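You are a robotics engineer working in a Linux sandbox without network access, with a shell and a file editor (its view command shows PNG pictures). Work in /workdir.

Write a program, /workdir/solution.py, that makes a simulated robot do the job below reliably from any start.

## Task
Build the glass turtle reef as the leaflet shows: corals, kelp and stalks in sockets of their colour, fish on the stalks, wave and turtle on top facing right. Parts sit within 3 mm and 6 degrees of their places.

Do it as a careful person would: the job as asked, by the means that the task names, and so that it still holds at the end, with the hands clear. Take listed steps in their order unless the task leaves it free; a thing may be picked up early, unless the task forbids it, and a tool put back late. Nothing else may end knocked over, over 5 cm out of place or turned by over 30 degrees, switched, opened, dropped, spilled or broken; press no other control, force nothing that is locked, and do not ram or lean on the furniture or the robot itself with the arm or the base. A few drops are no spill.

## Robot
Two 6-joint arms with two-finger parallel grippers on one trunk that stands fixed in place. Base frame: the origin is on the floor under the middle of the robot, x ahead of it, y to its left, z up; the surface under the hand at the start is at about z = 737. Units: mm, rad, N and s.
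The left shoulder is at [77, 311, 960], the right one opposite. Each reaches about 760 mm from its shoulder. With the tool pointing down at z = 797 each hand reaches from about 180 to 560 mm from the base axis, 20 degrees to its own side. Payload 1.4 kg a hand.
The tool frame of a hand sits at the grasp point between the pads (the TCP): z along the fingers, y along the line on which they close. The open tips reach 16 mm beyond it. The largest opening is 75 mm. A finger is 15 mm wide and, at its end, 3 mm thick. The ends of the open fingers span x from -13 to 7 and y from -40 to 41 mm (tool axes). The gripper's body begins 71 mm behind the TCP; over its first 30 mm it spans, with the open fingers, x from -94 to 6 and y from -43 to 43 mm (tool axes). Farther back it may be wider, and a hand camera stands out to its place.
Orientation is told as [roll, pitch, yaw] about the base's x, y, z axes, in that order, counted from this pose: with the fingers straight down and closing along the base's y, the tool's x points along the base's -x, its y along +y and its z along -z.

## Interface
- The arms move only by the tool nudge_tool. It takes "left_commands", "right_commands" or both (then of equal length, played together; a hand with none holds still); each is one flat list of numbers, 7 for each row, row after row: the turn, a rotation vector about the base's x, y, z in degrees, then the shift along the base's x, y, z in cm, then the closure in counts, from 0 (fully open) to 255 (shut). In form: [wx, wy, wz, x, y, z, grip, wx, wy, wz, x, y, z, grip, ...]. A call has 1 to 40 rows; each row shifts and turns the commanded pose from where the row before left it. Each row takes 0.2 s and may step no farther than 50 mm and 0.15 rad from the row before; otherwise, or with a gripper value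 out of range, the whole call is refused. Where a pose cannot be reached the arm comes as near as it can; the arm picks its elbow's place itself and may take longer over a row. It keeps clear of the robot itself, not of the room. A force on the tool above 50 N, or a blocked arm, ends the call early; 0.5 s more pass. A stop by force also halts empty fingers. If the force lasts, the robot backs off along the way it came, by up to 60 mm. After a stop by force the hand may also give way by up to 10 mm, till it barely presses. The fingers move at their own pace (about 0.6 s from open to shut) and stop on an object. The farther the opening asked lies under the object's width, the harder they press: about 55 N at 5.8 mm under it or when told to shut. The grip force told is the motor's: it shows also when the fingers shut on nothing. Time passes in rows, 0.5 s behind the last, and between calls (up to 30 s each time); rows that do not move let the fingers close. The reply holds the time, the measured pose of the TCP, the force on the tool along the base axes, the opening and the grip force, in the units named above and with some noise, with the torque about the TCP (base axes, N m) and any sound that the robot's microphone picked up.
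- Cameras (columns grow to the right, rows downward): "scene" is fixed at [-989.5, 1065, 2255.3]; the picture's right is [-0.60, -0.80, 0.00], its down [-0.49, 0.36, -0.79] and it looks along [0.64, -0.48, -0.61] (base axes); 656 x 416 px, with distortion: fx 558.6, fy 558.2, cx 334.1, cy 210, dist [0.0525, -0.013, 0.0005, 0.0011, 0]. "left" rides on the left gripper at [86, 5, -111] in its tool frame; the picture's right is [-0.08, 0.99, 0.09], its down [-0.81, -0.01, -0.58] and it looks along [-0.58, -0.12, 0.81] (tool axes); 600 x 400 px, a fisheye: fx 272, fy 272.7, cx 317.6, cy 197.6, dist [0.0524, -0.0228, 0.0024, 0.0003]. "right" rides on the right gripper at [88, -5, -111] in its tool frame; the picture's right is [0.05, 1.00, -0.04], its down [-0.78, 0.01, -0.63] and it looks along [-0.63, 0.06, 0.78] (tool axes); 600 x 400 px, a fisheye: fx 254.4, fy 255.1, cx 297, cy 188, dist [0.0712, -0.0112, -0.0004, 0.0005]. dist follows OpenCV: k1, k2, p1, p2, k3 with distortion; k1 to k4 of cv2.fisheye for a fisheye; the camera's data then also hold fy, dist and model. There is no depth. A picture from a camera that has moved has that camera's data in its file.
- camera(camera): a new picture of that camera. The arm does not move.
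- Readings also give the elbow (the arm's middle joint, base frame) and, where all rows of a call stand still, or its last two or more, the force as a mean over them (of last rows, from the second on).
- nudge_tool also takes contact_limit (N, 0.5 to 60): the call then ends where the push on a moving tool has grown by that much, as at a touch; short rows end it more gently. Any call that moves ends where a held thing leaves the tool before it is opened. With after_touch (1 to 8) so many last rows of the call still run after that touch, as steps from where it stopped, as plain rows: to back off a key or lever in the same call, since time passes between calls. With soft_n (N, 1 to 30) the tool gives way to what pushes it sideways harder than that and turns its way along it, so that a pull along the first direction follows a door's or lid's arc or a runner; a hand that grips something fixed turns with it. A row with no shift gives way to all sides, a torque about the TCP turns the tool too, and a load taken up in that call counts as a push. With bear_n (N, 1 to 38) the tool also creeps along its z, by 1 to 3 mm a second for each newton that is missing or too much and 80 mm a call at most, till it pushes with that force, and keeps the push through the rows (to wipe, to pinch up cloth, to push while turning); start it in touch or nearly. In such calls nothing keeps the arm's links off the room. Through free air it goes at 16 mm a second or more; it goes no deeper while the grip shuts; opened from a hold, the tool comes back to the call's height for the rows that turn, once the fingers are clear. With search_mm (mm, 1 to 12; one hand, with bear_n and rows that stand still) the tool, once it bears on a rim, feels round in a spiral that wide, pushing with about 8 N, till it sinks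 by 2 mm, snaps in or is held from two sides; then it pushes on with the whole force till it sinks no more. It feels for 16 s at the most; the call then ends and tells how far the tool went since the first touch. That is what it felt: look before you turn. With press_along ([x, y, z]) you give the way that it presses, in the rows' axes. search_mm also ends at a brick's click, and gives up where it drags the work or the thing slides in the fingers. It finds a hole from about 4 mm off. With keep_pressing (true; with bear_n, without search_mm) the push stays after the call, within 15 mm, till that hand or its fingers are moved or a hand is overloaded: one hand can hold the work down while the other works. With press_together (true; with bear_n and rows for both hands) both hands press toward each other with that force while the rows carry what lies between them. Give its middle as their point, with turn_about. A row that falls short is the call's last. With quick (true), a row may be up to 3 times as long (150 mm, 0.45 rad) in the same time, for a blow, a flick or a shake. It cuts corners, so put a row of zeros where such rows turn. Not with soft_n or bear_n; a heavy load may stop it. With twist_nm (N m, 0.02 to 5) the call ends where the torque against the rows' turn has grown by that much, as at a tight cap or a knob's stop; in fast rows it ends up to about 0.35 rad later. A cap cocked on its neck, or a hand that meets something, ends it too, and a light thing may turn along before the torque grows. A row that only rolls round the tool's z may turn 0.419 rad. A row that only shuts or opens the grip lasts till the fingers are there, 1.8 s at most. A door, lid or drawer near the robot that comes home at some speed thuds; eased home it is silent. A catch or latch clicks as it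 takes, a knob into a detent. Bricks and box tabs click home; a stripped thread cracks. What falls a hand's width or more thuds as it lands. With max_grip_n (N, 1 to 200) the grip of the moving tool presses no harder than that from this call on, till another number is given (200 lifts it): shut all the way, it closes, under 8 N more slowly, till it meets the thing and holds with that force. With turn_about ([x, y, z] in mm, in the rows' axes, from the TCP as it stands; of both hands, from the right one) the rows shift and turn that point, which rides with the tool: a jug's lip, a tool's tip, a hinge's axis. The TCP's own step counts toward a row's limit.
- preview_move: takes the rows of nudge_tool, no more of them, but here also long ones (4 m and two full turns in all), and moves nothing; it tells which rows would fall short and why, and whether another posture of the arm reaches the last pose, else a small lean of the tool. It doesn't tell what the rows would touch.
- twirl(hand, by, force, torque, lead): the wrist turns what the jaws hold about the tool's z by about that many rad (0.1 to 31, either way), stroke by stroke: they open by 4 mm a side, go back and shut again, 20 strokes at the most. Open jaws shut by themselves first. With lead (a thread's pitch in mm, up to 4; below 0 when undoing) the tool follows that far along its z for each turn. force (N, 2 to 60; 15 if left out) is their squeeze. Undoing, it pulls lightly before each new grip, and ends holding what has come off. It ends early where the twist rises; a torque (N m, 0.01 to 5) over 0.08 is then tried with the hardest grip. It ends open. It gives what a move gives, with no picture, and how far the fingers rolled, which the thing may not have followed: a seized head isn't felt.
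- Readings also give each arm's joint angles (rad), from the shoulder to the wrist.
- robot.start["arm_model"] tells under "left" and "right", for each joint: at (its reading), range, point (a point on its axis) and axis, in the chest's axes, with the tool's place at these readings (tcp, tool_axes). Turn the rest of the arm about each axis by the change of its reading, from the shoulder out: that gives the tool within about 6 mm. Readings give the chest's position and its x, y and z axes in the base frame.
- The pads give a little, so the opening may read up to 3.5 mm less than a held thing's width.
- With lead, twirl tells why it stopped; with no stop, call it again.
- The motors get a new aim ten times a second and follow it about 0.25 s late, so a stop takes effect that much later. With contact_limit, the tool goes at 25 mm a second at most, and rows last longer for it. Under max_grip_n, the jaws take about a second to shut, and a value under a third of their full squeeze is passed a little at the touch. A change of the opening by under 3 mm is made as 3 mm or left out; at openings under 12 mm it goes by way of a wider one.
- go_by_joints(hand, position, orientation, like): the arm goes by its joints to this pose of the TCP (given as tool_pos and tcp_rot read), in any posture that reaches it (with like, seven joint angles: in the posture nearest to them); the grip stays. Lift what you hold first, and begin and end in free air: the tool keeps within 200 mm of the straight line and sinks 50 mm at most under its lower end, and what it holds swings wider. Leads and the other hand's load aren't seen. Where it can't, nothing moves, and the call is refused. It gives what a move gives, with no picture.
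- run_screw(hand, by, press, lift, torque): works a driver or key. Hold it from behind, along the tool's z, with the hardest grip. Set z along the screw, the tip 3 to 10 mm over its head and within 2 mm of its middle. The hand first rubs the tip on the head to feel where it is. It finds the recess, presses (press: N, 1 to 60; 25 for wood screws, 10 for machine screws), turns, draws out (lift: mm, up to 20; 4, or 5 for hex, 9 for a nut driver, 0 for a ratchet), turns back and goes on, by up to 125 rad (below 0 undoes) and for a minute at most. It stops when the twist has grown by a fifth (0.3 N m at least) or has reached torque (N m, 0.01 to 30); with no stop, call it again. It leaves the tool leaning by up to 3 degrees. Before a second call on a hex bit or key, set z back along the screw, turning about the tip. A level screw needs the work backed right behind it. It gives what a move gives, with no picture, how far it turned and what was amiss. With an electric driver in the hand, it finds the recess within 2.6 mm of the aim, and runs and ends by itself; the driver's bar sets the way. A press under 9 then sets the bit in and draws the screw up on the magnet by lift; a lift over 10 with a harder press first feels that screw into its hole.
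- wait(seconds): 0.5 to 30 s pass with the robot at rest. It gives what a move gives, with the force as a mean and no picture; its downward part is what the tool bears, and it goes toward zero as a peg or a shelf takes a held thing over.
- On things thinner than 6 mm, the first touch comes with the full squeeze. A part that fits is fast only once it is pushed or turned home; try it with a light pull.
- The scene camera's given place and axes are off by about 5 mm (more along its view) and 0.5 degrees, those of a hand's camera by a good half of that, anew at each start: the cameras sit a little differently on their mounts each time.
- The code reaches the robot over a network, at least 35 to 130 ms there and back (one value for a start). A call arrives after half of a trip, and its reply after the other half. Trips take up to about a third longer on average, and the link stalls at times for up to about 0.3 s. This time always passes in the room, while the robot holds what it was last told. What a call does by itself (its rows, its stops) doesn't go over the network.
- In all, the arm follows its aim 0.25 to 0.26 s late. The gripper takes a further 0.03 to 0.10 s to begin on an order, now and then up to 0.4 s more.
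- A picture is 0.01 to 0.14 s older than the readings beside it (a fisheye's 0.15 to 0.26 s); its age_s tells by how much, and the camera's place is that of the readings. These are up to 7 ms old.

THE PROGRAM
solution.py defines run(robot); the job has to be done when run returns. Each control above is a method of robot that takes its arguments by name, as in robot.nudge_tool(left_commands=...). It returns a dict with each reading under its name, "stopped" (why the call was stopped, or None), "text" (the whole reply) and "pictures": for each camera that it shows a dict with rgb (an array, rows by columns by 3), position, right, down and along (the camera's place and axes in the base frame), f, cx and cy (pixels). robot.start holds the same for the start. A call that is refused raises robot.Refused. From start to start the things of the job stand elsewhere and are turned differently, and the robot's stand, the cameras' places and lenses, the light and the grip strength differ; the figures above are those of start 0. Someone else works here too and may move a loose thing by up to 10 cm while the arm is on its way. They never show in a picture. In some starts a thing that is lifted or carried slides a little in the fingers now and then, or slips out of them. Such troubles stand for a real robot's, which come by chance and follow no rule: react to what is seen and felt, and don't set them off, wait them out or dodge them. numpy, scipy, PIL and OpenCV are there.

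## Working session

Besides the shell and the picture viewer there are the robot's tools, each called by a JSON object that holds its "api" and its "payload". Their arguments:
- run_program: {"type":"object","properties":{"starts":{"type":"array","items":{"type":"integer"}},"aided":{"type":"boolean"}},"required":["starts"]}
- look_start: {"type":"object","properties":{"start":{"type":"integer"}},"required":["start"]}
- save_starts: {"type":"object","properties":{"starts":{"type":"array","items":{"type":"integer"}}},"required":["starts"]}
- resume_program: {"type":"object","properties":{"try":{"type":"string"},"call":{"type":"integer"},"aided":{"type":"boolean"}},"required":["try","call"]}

Start 0 reads:
time_s: 0.0
left_tool_pos: [259.0, 467.1, 971.3]
left_tcp_rot: [0.01, 0.002, 0.005]
left_wrist_force: [-0.4, 0.1, -0.8]
left_wrist_torque: [0.02, 0.01, 0.02]
left_opening: 75.0
left_grasp_force: 0.1
left_joint angles: [-0.597, 0.084, 0.0, 1.773, 1.281, 1.581, -0.592]
left_elbow: [95.0, 324.2, 1222.9]
right_tool_pos: [300.3, -146.6, 972.7]
right_tcp_rot: [0.007, -0.002, 0.005]
right_wrist_force: [-0.6, 0.2, -0.4]
right_wrist_torque: [-0.02, -0.05, 0.01]
right_opening: 75.0
right_grasp_force: 0.1
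right_joint angles: [0.494, 0.19, 0.0, 1.646, 1.3, 1.566, 0.489]
right_elbow: [121.8, -267.1, 1219.1]
chest position: [-0.1, 0.0, 960.2]
chest axes: [[1.0, 0.0003, 0.0], [-0.0003, 1.0, 0.0], [0.0, 0.0, 1.0]]
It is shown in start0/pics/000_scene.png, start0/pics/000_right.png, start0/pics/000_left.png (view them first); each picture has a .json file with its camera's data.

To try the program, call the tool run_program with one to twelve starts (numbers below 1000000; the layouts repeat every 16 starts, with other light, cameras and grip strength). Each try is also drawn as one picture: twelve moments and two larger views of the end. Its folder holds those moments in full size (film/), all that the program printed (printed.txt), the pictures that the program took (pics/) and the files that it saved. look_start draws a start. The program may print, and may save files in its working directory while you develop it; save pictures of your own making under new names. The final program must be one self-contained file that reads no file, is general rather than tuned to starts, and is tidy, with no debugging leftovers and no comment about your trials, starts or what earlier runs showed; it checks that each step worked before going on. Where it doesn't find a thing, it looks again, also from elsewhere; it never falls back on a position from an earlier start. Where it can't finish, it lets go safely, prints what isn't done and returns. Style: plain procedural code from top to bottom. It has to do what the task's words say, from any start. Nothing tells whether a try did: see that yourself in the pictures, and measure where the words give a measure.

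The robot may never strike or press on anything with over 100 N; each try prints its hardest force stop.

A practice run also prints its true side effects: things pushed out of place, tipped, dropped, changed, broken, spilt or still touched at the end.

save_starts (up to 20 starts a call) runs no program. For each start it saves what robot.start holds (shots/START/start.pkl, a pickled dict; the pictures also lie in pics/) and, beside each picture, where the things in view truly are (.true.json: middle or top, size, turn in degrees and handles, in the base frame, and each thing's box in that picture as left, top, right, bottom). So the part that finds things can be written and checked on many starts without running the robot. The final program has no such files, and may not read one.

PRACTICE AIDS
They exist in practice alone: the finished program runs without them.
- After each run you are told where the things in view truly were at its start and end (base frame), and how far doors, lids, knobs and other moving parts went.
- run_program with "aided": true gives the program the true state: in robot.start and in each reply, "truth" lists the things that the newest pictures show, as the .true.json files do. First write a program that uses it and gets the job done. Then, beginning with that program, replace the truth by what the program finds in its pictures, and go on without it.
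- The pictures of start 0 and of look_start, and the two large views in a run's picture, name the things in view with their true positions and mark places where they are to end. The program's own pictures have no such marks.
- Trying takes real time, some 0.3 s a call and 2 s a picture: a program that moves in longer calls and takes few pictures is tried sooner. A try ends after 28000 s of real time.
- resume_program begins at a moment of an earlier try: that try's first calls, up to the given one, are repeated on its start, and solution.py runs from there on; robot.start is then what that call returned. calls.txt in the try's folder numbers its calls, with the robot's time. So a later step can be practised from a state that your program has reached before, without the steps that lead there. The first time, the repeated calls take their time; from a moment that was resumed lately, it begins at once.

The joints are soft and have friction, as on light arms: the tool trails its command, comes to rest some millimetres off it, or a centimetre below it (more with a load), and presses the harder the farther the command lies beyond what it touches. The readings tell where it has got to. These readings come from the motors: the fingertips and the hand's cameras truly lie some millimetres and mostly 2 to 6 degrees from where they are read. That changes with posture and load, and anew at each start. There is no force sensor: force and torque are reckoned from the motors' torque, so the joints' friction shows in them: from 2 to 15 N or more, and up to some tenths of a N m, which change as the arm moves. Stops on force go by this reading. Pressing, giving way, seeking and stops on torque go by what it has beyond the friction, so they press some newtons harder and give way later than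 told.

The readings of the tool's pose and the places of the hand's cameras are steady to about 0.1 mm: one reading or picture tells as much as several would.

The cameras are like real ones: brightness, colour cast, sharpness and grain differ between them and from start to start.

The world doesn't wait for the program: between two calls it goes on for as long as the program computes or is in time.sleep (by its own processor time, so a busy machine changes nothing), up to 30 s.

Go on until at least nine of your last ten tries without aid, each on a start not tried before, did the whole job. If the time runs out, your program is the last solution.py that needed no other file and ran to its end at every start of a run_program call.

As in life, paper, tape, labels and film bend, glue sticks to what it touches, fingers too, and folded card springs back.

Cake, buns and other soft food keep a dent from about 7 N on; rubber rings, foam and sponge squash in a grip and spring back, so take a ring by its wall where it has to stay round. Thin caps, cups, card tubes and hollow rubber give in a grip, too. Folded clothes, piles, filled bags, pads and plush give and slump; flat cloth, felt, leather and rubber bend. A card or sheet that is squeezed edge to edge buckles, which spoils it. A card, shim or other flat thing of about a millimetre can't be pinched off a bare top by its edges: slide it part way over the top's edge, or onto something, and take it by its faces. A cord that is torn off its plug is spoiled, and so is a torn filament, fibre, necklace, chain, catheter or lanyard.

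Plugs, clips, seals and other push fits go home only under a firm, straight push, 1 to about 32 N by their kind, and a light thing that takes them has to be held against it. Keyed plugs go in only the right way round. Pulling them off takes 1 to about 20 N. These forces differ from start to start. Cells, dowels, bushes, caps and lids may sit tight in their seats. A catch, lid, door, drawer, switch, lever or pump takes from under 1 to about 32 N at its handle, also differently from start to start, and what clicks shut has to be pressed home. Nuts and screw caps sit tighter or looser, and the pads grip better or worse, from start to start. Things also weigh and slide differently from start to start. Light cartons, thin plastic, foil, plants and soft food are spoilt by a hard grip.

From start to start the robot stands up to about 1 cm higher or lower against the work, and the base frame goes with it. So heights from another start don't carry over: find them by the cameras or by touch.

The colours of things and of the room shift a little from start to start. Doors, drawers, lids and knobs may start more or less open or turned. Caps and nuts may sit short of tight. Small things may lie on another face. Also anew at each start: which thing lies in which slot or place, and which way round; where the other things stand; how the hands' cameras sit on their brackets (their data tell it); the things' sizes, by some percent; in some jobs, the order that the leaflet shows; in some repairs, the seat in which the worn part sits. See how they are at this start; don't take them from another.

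```bash
cd /workdir; ls -laR . | head -50; cat start0/pics/*.json; nproc; free -g; python3 -c "import cv2, numpy, scipy; print(cv2.__version__, numpy.__version__, scipy.__version__)"
```

```text
.:
total 16
drwxr-xr-x  4 agent agent 4096 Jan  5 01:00 .
drwxr-xr-x 22 root  root  4096 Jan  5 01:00 ..
drwxr-xr-x  2 agent agent 4096 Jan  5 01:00 pics
drwxr-xr-x  3 agent agent 4096 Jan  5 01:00 start0

./pics:
total 8
drwxr-xr-x 2 agent agent 4096 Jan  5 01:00 .
drwxr-xr-x 4 agent agent 4096 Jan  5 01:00 ..

./start0:
total 12
drwxr-xr-x 3 agent agent 4096 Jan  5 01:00 .
drwxr-xr-x 4 agent agent 4096 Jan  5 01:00 ..
drwxr-xr-x 2 agent agent 4096 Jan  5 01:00 pics

./start0/pics:
total 1084
drwxr-xr-x 2 agent agent   4096 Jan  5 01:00 .
drwxr-xr-x 3 agent agent   4096 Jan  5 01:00 ..
-rw-r--r-- 1 agent agent    273 Jan  1  1970 000_left.json
-rw-r--r-- 1 agent agent 380471 Jan  1  1970 000_left.png
-rw-r--r-- 1 agent agent    273 Jan  1  1970 000_right.json
-rw-r--r-- 1 agent agent 348216 Jan  1  1970 000_right.png
-rw-r--r-- 1 agent agent    275 Jan  1  1970 000_scene.json
-rw-r--r-- 1 agent agent 352990 Jan  1  1970 000_scene.png
{"position": [172.3, 468.9, 1083.2], "right": [0.0722, 0.9941, -0.0801], "down": [0.8109, -0.0117, 0.5852], "along": [0.5808, -0.1072, -0.8069], "f": 272.0, "cx": 317.6, "cy": 197.6, "fy": 272.7, "dist": [0.0524, -0.0228, 0.0024, 0.0003], "model": "fisheye", "age_s": 0.25}{"position": [212.9, -152.2, 1083.7], "right": [-0.0532, 0.9975, 0.0466], "down": [0.7753, 0.0119, 0.6314], "along": [0.6293, 0.0697, -0.774], "f": 254.4, "cx": 297.0, "cy": 188.0, "fy": 255.1, "dist": [0.0712, -0.0112, -0.0004, 0.0005], "model": "fisheye", "age_s": 0.176}{"position": [-989.5, 1065.0, 2255.3], "right": [-0.6005, -0.7996, 0.0], "down": [-0.4857, 0.3647, -0.7944], "along":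 [0.6352, -0.477, -0.6074], "f": 558.6, "cx": 334.1, "cy": 210.0, "fy": 558.2, "dist": [0.0525, -0.013, 0.0005, 0.0011, 0], "model": "radial", "age_s": 0.102}2
               total        used        free      shared  buff/cache   available
Mem:               3           0           3           0           0           3
Swap:              0           0           0
4.12.0 2.3.5 1.16.1
```

View /workdir/start0/pics/000_scene.png

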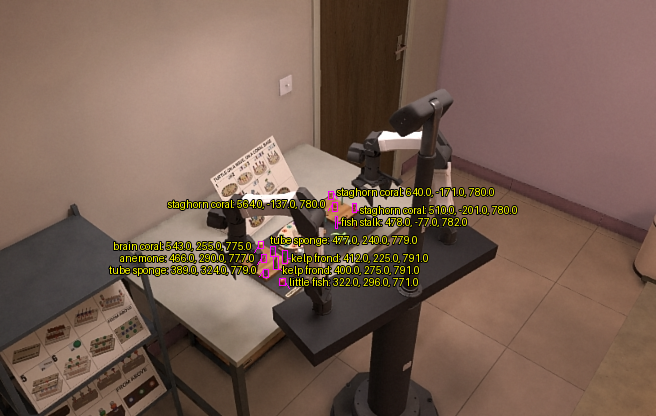

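View /workdir/start0/pics/000_right.png

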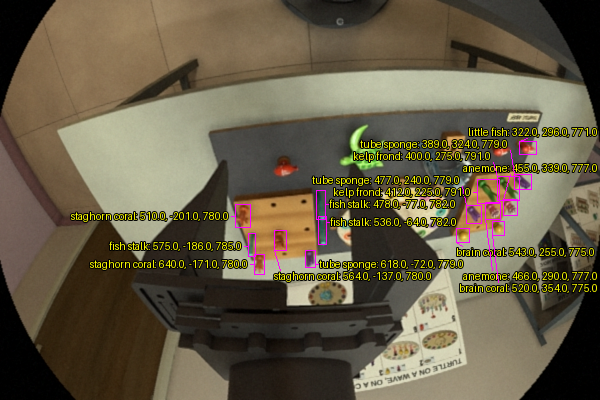

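View /workdir/start0/pics/000_left.png

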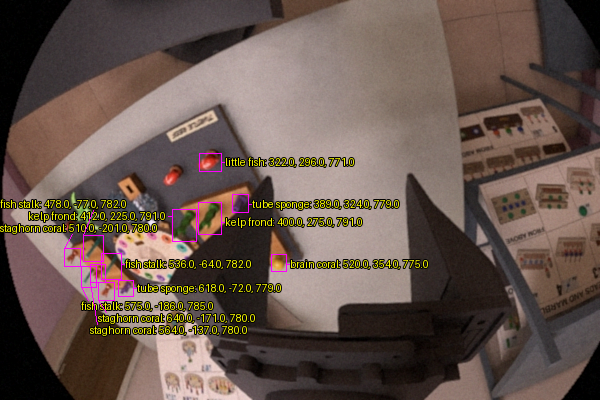

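{"api": "save_starts", "payload": {"starts": [0,1,2,3,4,5,6,7]}}

```text
shots/0: start.pkl, pics/000_scene.true.json, pics/000_right.true.json, pics/000_left.true.json
shots/1: start.pkl, pics/000_scene.true.json, pics/000_right.true.json, pics/000_left.true.json
shots/2: start.pkl, pics/000_scene.true.json, pics/000_right.true.json, pics/000_left.true.json
shots/3: start.pkl, pics/000_scene.true.json, pics/000_right.true.json, pics/000_left.true.json
shots/4: start.pkl, pics/000_scene.true.json, pics/000_right.true.json, pics/000_left.true.json
start 5: the simulator could not run this start; take another
shots/6: start.pkl, pics/000_scene.true.json, pics/000_right.true.json, pics/000_left.true.json
shots/7: start.pkl, pics/000_scene.true.json, pics/000_right.true.json, pics/000_left.true.json
```

{"api": "look_start", "payload": {"start": 0}}

```text
time_s: 0.0
left_tool_pos: [259.0, 467.1, 971.3]
left_tcp_rot: [0.01, 0.002, 0.005]
left_wrist_force: [-0.4, 0.1, -0.8]
left_wrist_torque: [0.02, 0.01, 0.02]
left_opening: 75.0
left_grasp_force: 0.1
left_joint angles: [-0.597, 0.084, 0.0, 1.773, 1.281, 1.581, -0.592]
left_elbow: [95.0, 324.2, 1222.9]
right_tool_pos: [300.3, -146.6, 972.7]
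right_tcp_rot: [0.007, -0.002, 0.005]
right_wrist_force: [-0.6, 0.2, -0.4]
right_wrist_torque: [-0.02, -0.05, 0.01]
right_opening: 75.0
right_grasp_force: 0.1
right_joint angles: [0.494, 0.19, 0.0, 1.646, 1.3, 1.566, 0.489]
right_elbow: [121.8, -267.1, 1219.1]
chest position: [-0.1, 0.0, 960.2]
chest axes: [[1.0, 0.0003, 0.0], [-0.0003, 1.0, 0.0], [0.0, 0.0, 1.0]]
pictures: runs/002_start0/pics/000_scene.png, runs/002_start0/pics/000_right.png, runs/002_start0/pics/000_left.png
```

```bash
cd /workdir; ls -R shots/0; cat shots/0/pics/000_scene.true.json; echo; cat shots/0/pics/000_right.true.json | head -c 3000; python3 -c "
import pickle
s=pickle.load(open('shots/0/start.pkl','rb'))
for k,v in s.items():
    if k!='pictures': print(k,v)
for k,v in s['pictures'].items(): print(k,{a:b for a,b in v.items() if a!='rgb'})
"
```

```text
shots/0:
pics
start.pkl

shots/0/pics:
000_left.json
000_left.png
000_left.true.json
000_right.json
000_right.png
000_right.true.json
000_scene.json
000_scene.png
000_scene.true.json
{"time_s": 0.0, "things": [{"name": "brain coral", "centre": [543.0, 255.0, 775.0], "size": [23.0, 23.0, 39.0], "yaw": 19.0, "tilt": 0, "foot_top_z": [756.0, 794.0], "box": [258, 241, 263, 248]}, {"name": "anemone", "centre": [455.0, 339.0, 777.0], "size": [22.0, 22.0, 43.0], "yaw": 86.0, "tilt": 0, "foot_top_z": [756.0, 799.0]}, {"name": "tube sponge", "centre": [618.0, -72.0, 779.0], "size": [18.0, 18.0, 47.0], "yaw": -102.0, "tilt": 0, "foot_top_z": [756.0, 803.0]}, {"name": "fish stalk", "centre": [575.0, -186.0, 785.0], "size": [8.0, 8.0, 63.0], "yaw": -113.0, "tilt": 0, "foot_top_z": [754.0, 817.0]}, {"name": "staghorn coral", "centre": [510.0, -201.0, 780.0], "size": [20.0, 20.0, 49.0], "yaw": 2.0, "tilt": 0, "foot_top_z": [756.0, 804.0], "box": [352, 203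, 356, 212]}, {"name": "kelp frond", "centre": [400.0, 275.0, 791.0], "size": [17.0, 17.0, 70.0], "yaw": -88.0, "tilt": 0, "foot_top_z": [756.0, 826.0], "box": [273, 256, 278, 269]}, {"name": "tube sponge", "centre": [477.0, 240.0, 779.0], "size": [18.0, 18.0, 47.0], "yaw": -75.0, "tilt": 0, "foot_top_z": [756.0, 803.0], "box": [270, 246, 275, 256]}, {"name": "fish stalk", "centre": [536.0, -64.0, 782.0], "size": [8.0, 8.0, 63.0], "yaw": 141.0, "tilt": 0, "foot_top_z": [751.0, 814.0]}, {"name": "staghorn coral", "centre": [640.0, -171.0, 780.0], "size": [20.0, 20.0, 49.0], "yaw": 16.0, "tilt": 0, "foot_top_z": [756.0, 804.0], "box": [328, 191, 333, 199]}, {"name": "kelp frond", "centre": [412.0, 225.0, 791.0], "size": [17.0, 17.0, 70.0], "yaw": -92.0, "tilt": 0, "foot_top_z": [756.0, 826.0], "box": [282, 250, 287, 263]}, {"name": "tube sponge", "centre": [389.0, 324.0, 779.0], "size": [18.0, 18.0, 47.0], "yaw": 180.0, "tilt": 0, "foot_top_z": [756.0, 803.0], "box": [263, 269, 268, 277]}, {"name": "fish stalk", "centre": [478.0, -77.0, 782.0], "size": [8.0, 8.0, 63.0], "yaw": -108.0, "tilt": 0, "foot_top_z": [751.0, 814.0], "box": [335, 216, 337, 228]}, {"name": "staghorn coral", "centre": [564.0, -137.0, 780.0], "size": [20.0, 20.0, 49.0], "yaw": -42.0, "tilt": 0, "foot_top_z": [756.0, 804.0], "box": [332, 202, 337, 211]}, {"name": "anemone", "centre": [466.0, 290.0, 777.0], "size": [22.0, 22.0, 43.0], "yaw": 79.0, "tilt": 0, "foot_top_z": [756.0, 799.0], "box": [261, 254, 266, 262]}, {"name": "brain coral", "centre": [520.0, 354.0, 775.0], "size": [23.0, 23.0, 39.0], "yaw": -88.0, "tilt": 0, "foot_top_z": [756.0, 794.0]}, {"name": "little fish", "centre": [322.0, 296.0, 771.0], "size": [35.0, 15.0, 26.0], "yaw": -77.0, "tilt": 0, "foot_top_z": [758.0, 784.0], "box": [279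, 278, 285, 285]}]}
{"time_s": 0.0, "things": [{"name": "brain coral", "centre": [543.0, 255.0, 775.0], "size": [23.0, 23.0, 39.0], "yaw": 19.0, "tilt": 0, "foot_top_z": [756.0, 794.0], "box": [456, 228, 469, 242]}, {"name": "anemone", "centre": [455.0, 339.0, 777.0], "size": [22.0, 22.0, 43.0], "yaw": 86.0, "tilt": 0, "foot_top_z": [756.0, 799.0], "box": [503, 199, 517, 215]}, {"name": "tube sponge", "centre": [618.0, -72.0, 779.0], "size": [18.0, 18.0, 47.0], "yaw": -102.0, "tilt": 0, "foot_top_z": [756.0, 803.0], "box": [305, 250, 315, 267]}, {"name": "fish stalk", "centre": [575.0, -186.0, 785.0], "size": [8.0, 8.0, 63.0], "yaw": -113.0, "tilt": 0, "foot_top_z": [754.0, 817.0], "box": [248, 233, 255, 256]}, {"name": "staghorn coral", "centre": [510.0, -201.0, 780.0], "size": [20.0, 20.0, 49.0], "yaw": 2.0, "tilt": 0, "foot_top_z": [756.0, 804.0], "box": [235, 204, 250, 227]}, {"name": "kelp frond", "centre": [400.0, 275.0, 791.0], "size": [17.0, 17.0, 70.0], "yaw": -88.0, "tilt": 0, "foot_top_z": [756.0, 826.0], "box": [497, 176, 519, 200]}, {"name": "tube sponge", "centre": [477.0, 240.0, 779.0], "size": [18.0, 18.0, 47.0], "yaw": -75.0, "tilt": 0, "foot_top_z": [756.0, 803.0], "box": [466, 205, 481, 223]}, {"name": "fish stalk", "centre": [536.0, -64.0, 782.0], "size": [8.0, 8.0, 63.0], "yaw": 141.0, "tilt": 0, "foot_top_z": [751.0, 814.0], "box": [318, 216, 326, 244]}, {"name": "staghorn coral", "centre": [640.0, -171.0, 780.0], "size": [20.0, 20.0, 49.0], "yaw": 16.0, "tilt": 0, "foot_top_z": [756.0, 804.0], "box": [254, 254, 264, 274]}, {"name": "kelp frond", "centre": [412.0, 225.0, 791.0], "size": [17.0, 17.0, 70.0], "yaw": -92.0, "tilt": 0, "foot_top_z": [756.0, 826.0], "box": [477, 179, 499, 203]}, {"name": "tube sponge", "centre": [389.0, 324.0, 779.0], "size":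 [18.0, 18.0, 47.0], "yaw": 180.0, "tilt": 0, "foot_top_z": [756.0, 803.0], "box": [514, 174, 531, 189]}, {"name": "fish stalk", "centre": [478.0, -77.0, 782.0], "size": [8.0, 8.0, 63.0], "yaw": -108.0, "tilt": 0, "foot_top_z": [751.0, 814.0], "box": [316, 190, 325, 219]}, {"name": "staghorn coral", "centre": [564.0, -137.0, 780.0], "size": [20.0, 20.0, 49.0], "yaw": -42.0, "tilt": 0, "foot_top_z": [756.0, 804.0], "box": [274, 230, 286, 250]}, {"name": "anemone", "centre": [466.0, 290.0, 777.0], "size": [22.0, 22.0, 43.0], "yaw": 79.0, "tilt": 0, "foot_top_z": [756.0, 799.0], "box": [485, 202, 500, 219]}, {"name": "brain coral", "centre": [520.0, 354.0, 775.0], "size": [23.0, 23.0, 39.0], "yaw": -88.0, "tilt": 0, "foot_top_z": [756.0, 794.0], "box": [492, 221, 504, 235]}, {"name": "little fish", "centre": [322.0, 296.0, 771.0], "size": [35.0, 15.0, 26.0], "yaw": -77.0, "tilt": 0, "foot_top_z": [758.0, 784.0], "box": [519, 141, 536, 154]}]}stopped None
text time_s: 0.0
left_tool_pos: [259.0, 467.1, 971.3]
left_tcp_rot: [0.01, 0.002, 0.005]
left_wrist_force: [-0.4, 0.1, -0.8]
left_wrist_torque: [0.02, 0.01, 0.02]
left_opening: 75.0
left_grasp_force: 0.1
left_joint angles: [-0.597, 0.084, 0.0, 1.773, 1.281, 1.581, -0.592]
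left_elbow: [95.0, 324.2, 1222.9]
right_tool_pos: [300.3, -146.6, 972.7]
right_tcp_rot: [0.007, -0.002, 0.005]
right_wrist_force: [-0.6, 0.2, -0.4]
right_wrist_torque: [-0.02, -0.05, 0.01]
right_opening: 75.0
right_grasp_force: 0.1
right_joint angles: [0.494, 0.19, 0.0, 1.646, 1.3, 1.566, 0.489]
right_elbow: [121.8, -267.1, 1219.1]
chest position: [-0.1, 0.0, 960.2]
chest axes: [[1.0, 0.0003, 0.0], [-0.0003, 1.0, 0.0], [0.0, 0.0, 1.0]]
time_s 0.0
left_tool_pos [259.0, 467.1, 971.3]
left_tcp_rot [0.01, 0.002, 0.005]
left_wrist_force [-0.4, 0.1, -0.8]
left_wrist_torque [0.02, 0.01, 0.02]
left_opening 75.0
left_grasp_force 0.1
left_joint angles [-0.597, 0.084, 0.0, 1.773, 1.281, 1.581, -0.592]
left_elbow [95.0, 324.2, 1222.9]
right_tool_pos [300.3, -146.6, 972.7]
right_tcp_rot [0.007, -0.002, 0.005]
right_wrist_force [-0.6, 0.2, -0.4]
right_wrist_torque [-0.02, -0.05, 0.01]
right_opening 75.0
right_grasp_force 0.1
right_joint angles [0.494, 0.19, 0.0, 1.646, 1.3, 1.566, 0.489]
right_elbow [121.8, -267.1, 1219.1]
chest position [-0.1, 0.0, 960.2]
chest axes [[1.0, 0.0003, 0.0], [-0.0003, 1.0, 0.0], [0.0, 0.0, 1.0]]
arm_model {'left': {'at': [-0.59673, 0.08308, 0.0, 1.77378, 1.28055, 1.58074, -0.59184], 'range': [[-2.58309, 3.01942], [-1.53589, 2.05949], [0.0, 0.0], [0.03491, 3.05433], [-1.53589, 1.53589], [0.03491, 3.10669], [-2.05949, 2.05949]], 'point': [[60.0, 300.0, -40.9], [76.6, 311.2, 0.0], [76.6, 311.2, 0.0], [94.7, 323.5, 263.1], [303.1, 465.1, 251.5], [336.0, 487.5, 177.7], [303.3, 465.7, 142.2]], 'axis': [[0.0, 0.0, -1.0], [-0.5619, 0.8272, 0.0], [0.0, 0.0, 0.0], [-0.5619, 0.8272, 0.0], [-0.5619, 0.8272, 0.0], [0.8272, 0.5619, 0.0042], [0.0021, -0.0105, 0.9999]], 'slides': [False, False, False, False, False, False, False], 'tcp': [259.0, 466.8, 11.3], 'tool_axes':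 [[-1.0, -0.0048, 0.002], [-0.0048, 0.9999, 0.0105], [-0.0021, 0.0105, -0.9999]]}, 'right': {'at': [0.49323, 0.18972, 0.0, 1.64619, 1.30097, 1.56573, 0.48904], 'range': [[-2.58309, 3.01942], [-1.53589, 2.05949], [0.0, 0.0], [0.03491, 3.05433], [-1.53589, 1.53589], [0.03491, 3.10669], [-2.05949, 2.05949]], 'point': [[60.0, -300.0, -40.9], [77.6, -290.5, 0.0], [77.6, -290.5, 0.0], [121.4, -266.9, 259.3], [343.5, -147.5, 253.0], [378.7, -128.7, 179.2], [343.9, -147.2, 143.7]], 'axis': [[0.0, 0.0, 1.0], [-0.4735, 0.8808, 0.0], [0.0, 0.0, 0.0], [-0.4735, 0.8808, 0.0], [-0.4735, 0.8808, 0.0], [-0.8808, -0.4735, -0.0048], [0.0018, 0.0067, -1.0]], 'slides': [False, False, False, False, False, False, False], 'tcp': [300.2, -146.5, 12.6], 'tool_axes': [[-1.0, -0.0042, -0.0019], [-0.0042, 1.0, 0.0067], [0.0018, 0.0067, -1.0]]}}
scene {'position': array([-989.5, 1065. , 2255.3]), 'right': array([-0.6005, -0.7996,  0.    ]), 'down': array([-0.4857,  0.3647, -0.7944]), 'along': array([ 0.6352, -0.477 , -0.6074]), 'f': 558.6, 'cx': 334.1, 'cy': 210.0, 'fy': 558.2, 'dist': array([ 0.0525, -0.013 ,  0.0005,  0.0011,  0.    ]), 'model': 'radial', 'age_s': 0.102}
right {'position': array([ 212.9, -152.2, 1083.7]), 'right': array([-0.0532,  0.9975,  0.0466]), 'down': array([0.7753, 0.0119, 0.6314]), 'along': array([ 0.6293,  0.0697, -0.774 ]), 'f': 254.4, 'cx': 297.0, 'cy': 188.0, 'fy': 255.1, 'dist': array([ 0.0712, -0.0112, -0.0004,  0.0005]), 'model': 'fisheye', 'age_s': 0.176}
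left {'position': array([ 172.3,  468.9, 1083.2]), 'right': array([ 0.0722,  0.9941, -0.0801]), 'down': array([ 0.8109, -0.0117,  0.5852]), 'along': array([ 0.5808, -0.1072, -0.8069]), 'f': 272.0, 'cx': 317.6, 'cy': 197.6, 'fy': 272.7, 'dist': array([ 0.0524, -0.0228,  0.0024,  0.0003]), 'model': 'fisheye', 'age_s': 0.25}
```

```bash
cd /workdir; mkdir -p tmp; python3 -c "
import cv2,numpy as np
for s in [0,1,2,3]:
    ims=[cv2.imread(f'shots/{s}/pics/000_{c}.png') for c in ['scene','right','left']]
    a=cv2.resize(ims[0][110:330,170:500],(1200,800),interpolation=cv2.INTER_CUBIC)
    b=cv2.resize(ims[1],(1200,800),interpolation=cv2.INTER_CUBIC)
    cv2.imwrite(f'tmp/s{s}.png',np.vstack([a,b]))
"
```

```text
(no output)
```

View /workdir/tmp/s0.png

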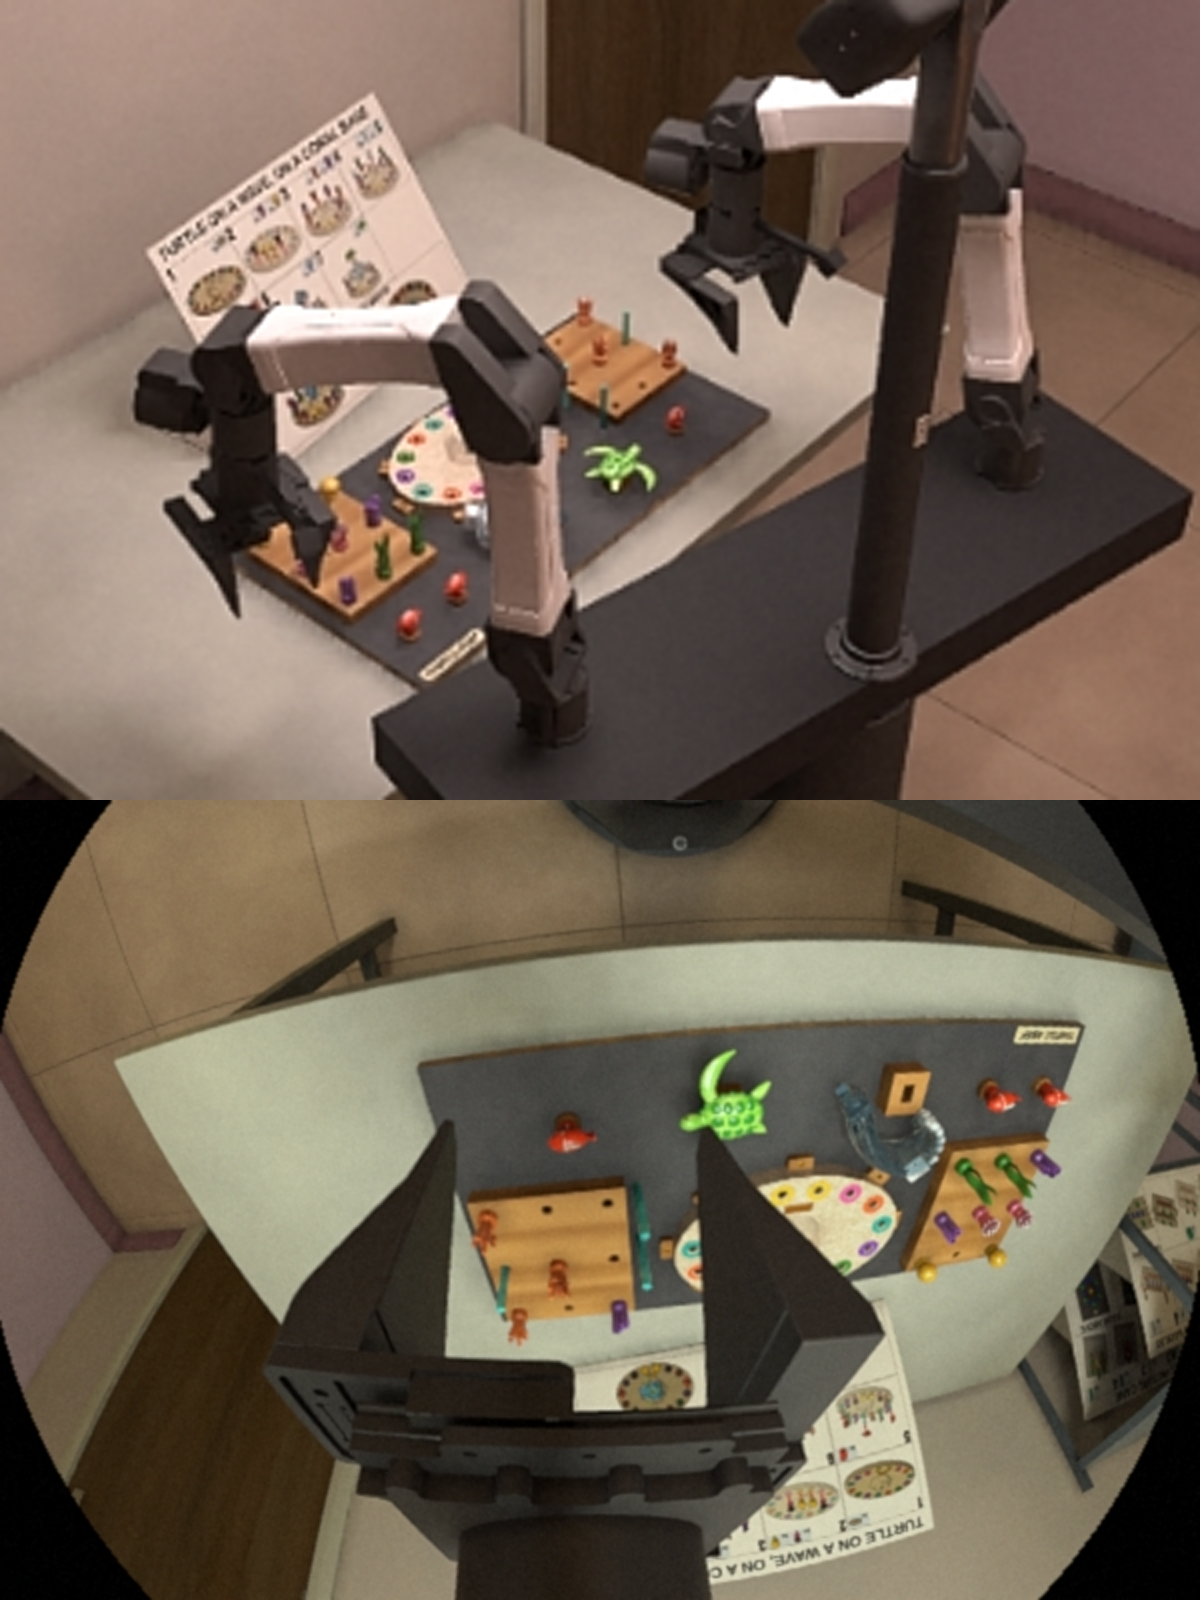

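View /workdir/tmp/s1.png

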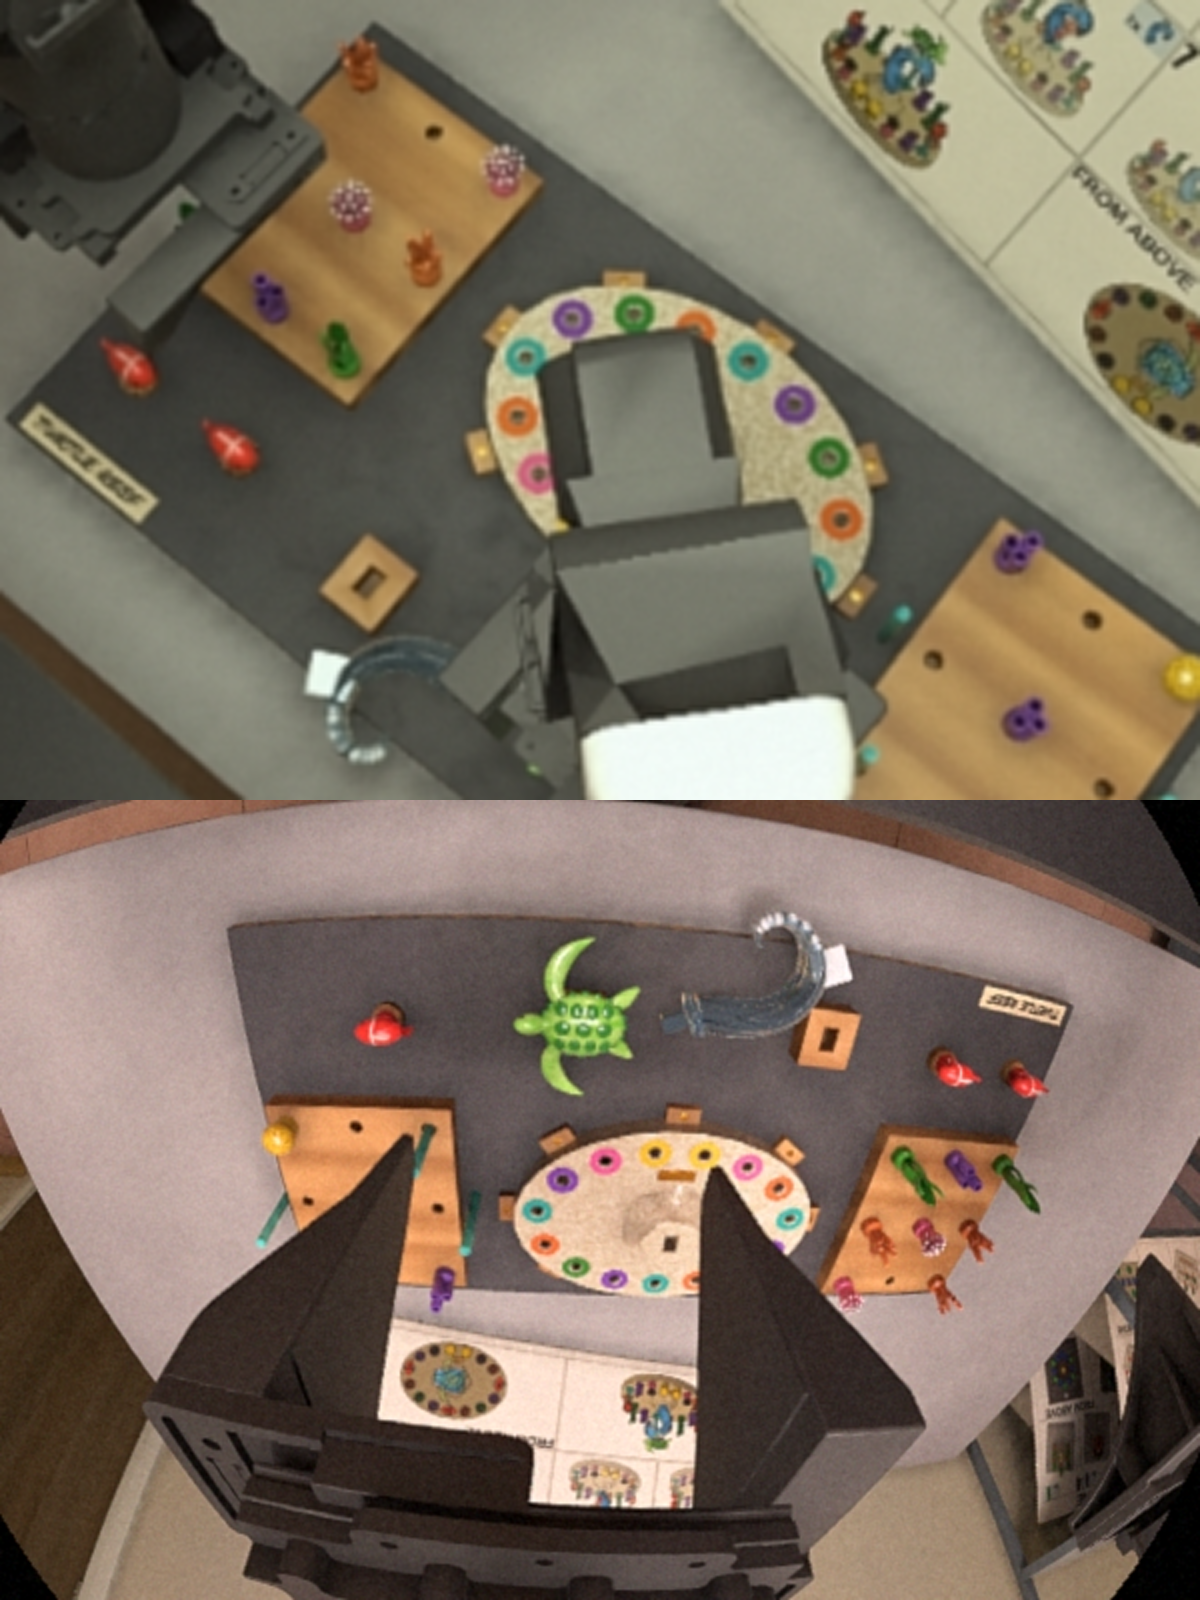

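{"api": "save_starts", "payload": {"starts": [8,9,10,11,12,13,14,15,21]}}

```text
shots/8: start.pkl, pics/000_scene.true.json, pics/000_right.true.json, pics/000_left.true.json
shots/9: start.pkl, pics/000_scene.true.json, pics/000_right.true.json, pics/000_left.true.json
shots/10: start.pkl, pics/000_scene.true.json, pics/000_right.true.json, pics/000_left.true.json
shots/11: start.pkl, pics/000_scene.true.json, pics/000_right.true.json, pics/000_left.true.json
shots/12: start.pkl, pics/000_scene.true.json, pics/000_right.true.json, pics/000_left.true.json
shots/13: start.pkl, pics/000_scene.true.json, pics/000_right.true.json, pics/000_left.true.json
shots/14: start.pkl, pics/000_scene.true.json, pics/000_right.true.json, pics/000_left.true.json
shots/15: start.pkl, pics/000_scene.true.json, pics/000_right.true.json, pics/000_left.true.json
shots/21: start.pkl, pics/000_scene.true.json, pics/000_right.true.json, pics/000_left.true.json
```

```bash
cd /workdir; python3 -c "
import cv2,numpy as np,os
ss=[s for s in list(range(16))+[21] if os.path.exists(f'shots/{s}')]
print(ss)
for k in range(0,len(ss),4):
    rows=[]
    for s in ss[k:k+4]:
        ims=[cv2.resize(cv2.imread(f'shots/{s}/pics/000_{c}.png'),(600,400)) for c in ['scene','right','left']]
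        r=np.hstack(ims); cv2.putText(r,str(s),(5,30),0,1,(0,255,255),2)
        rows.append(r)
    cv2.imwrite(f'tmp/m{k//4}.png',np.vstack(rows))
"
```

```text
[0, 1, 2, 3, 4, 6, 7, 8, 9, 10, 11, 12, 13, 14, 15, 21]
```

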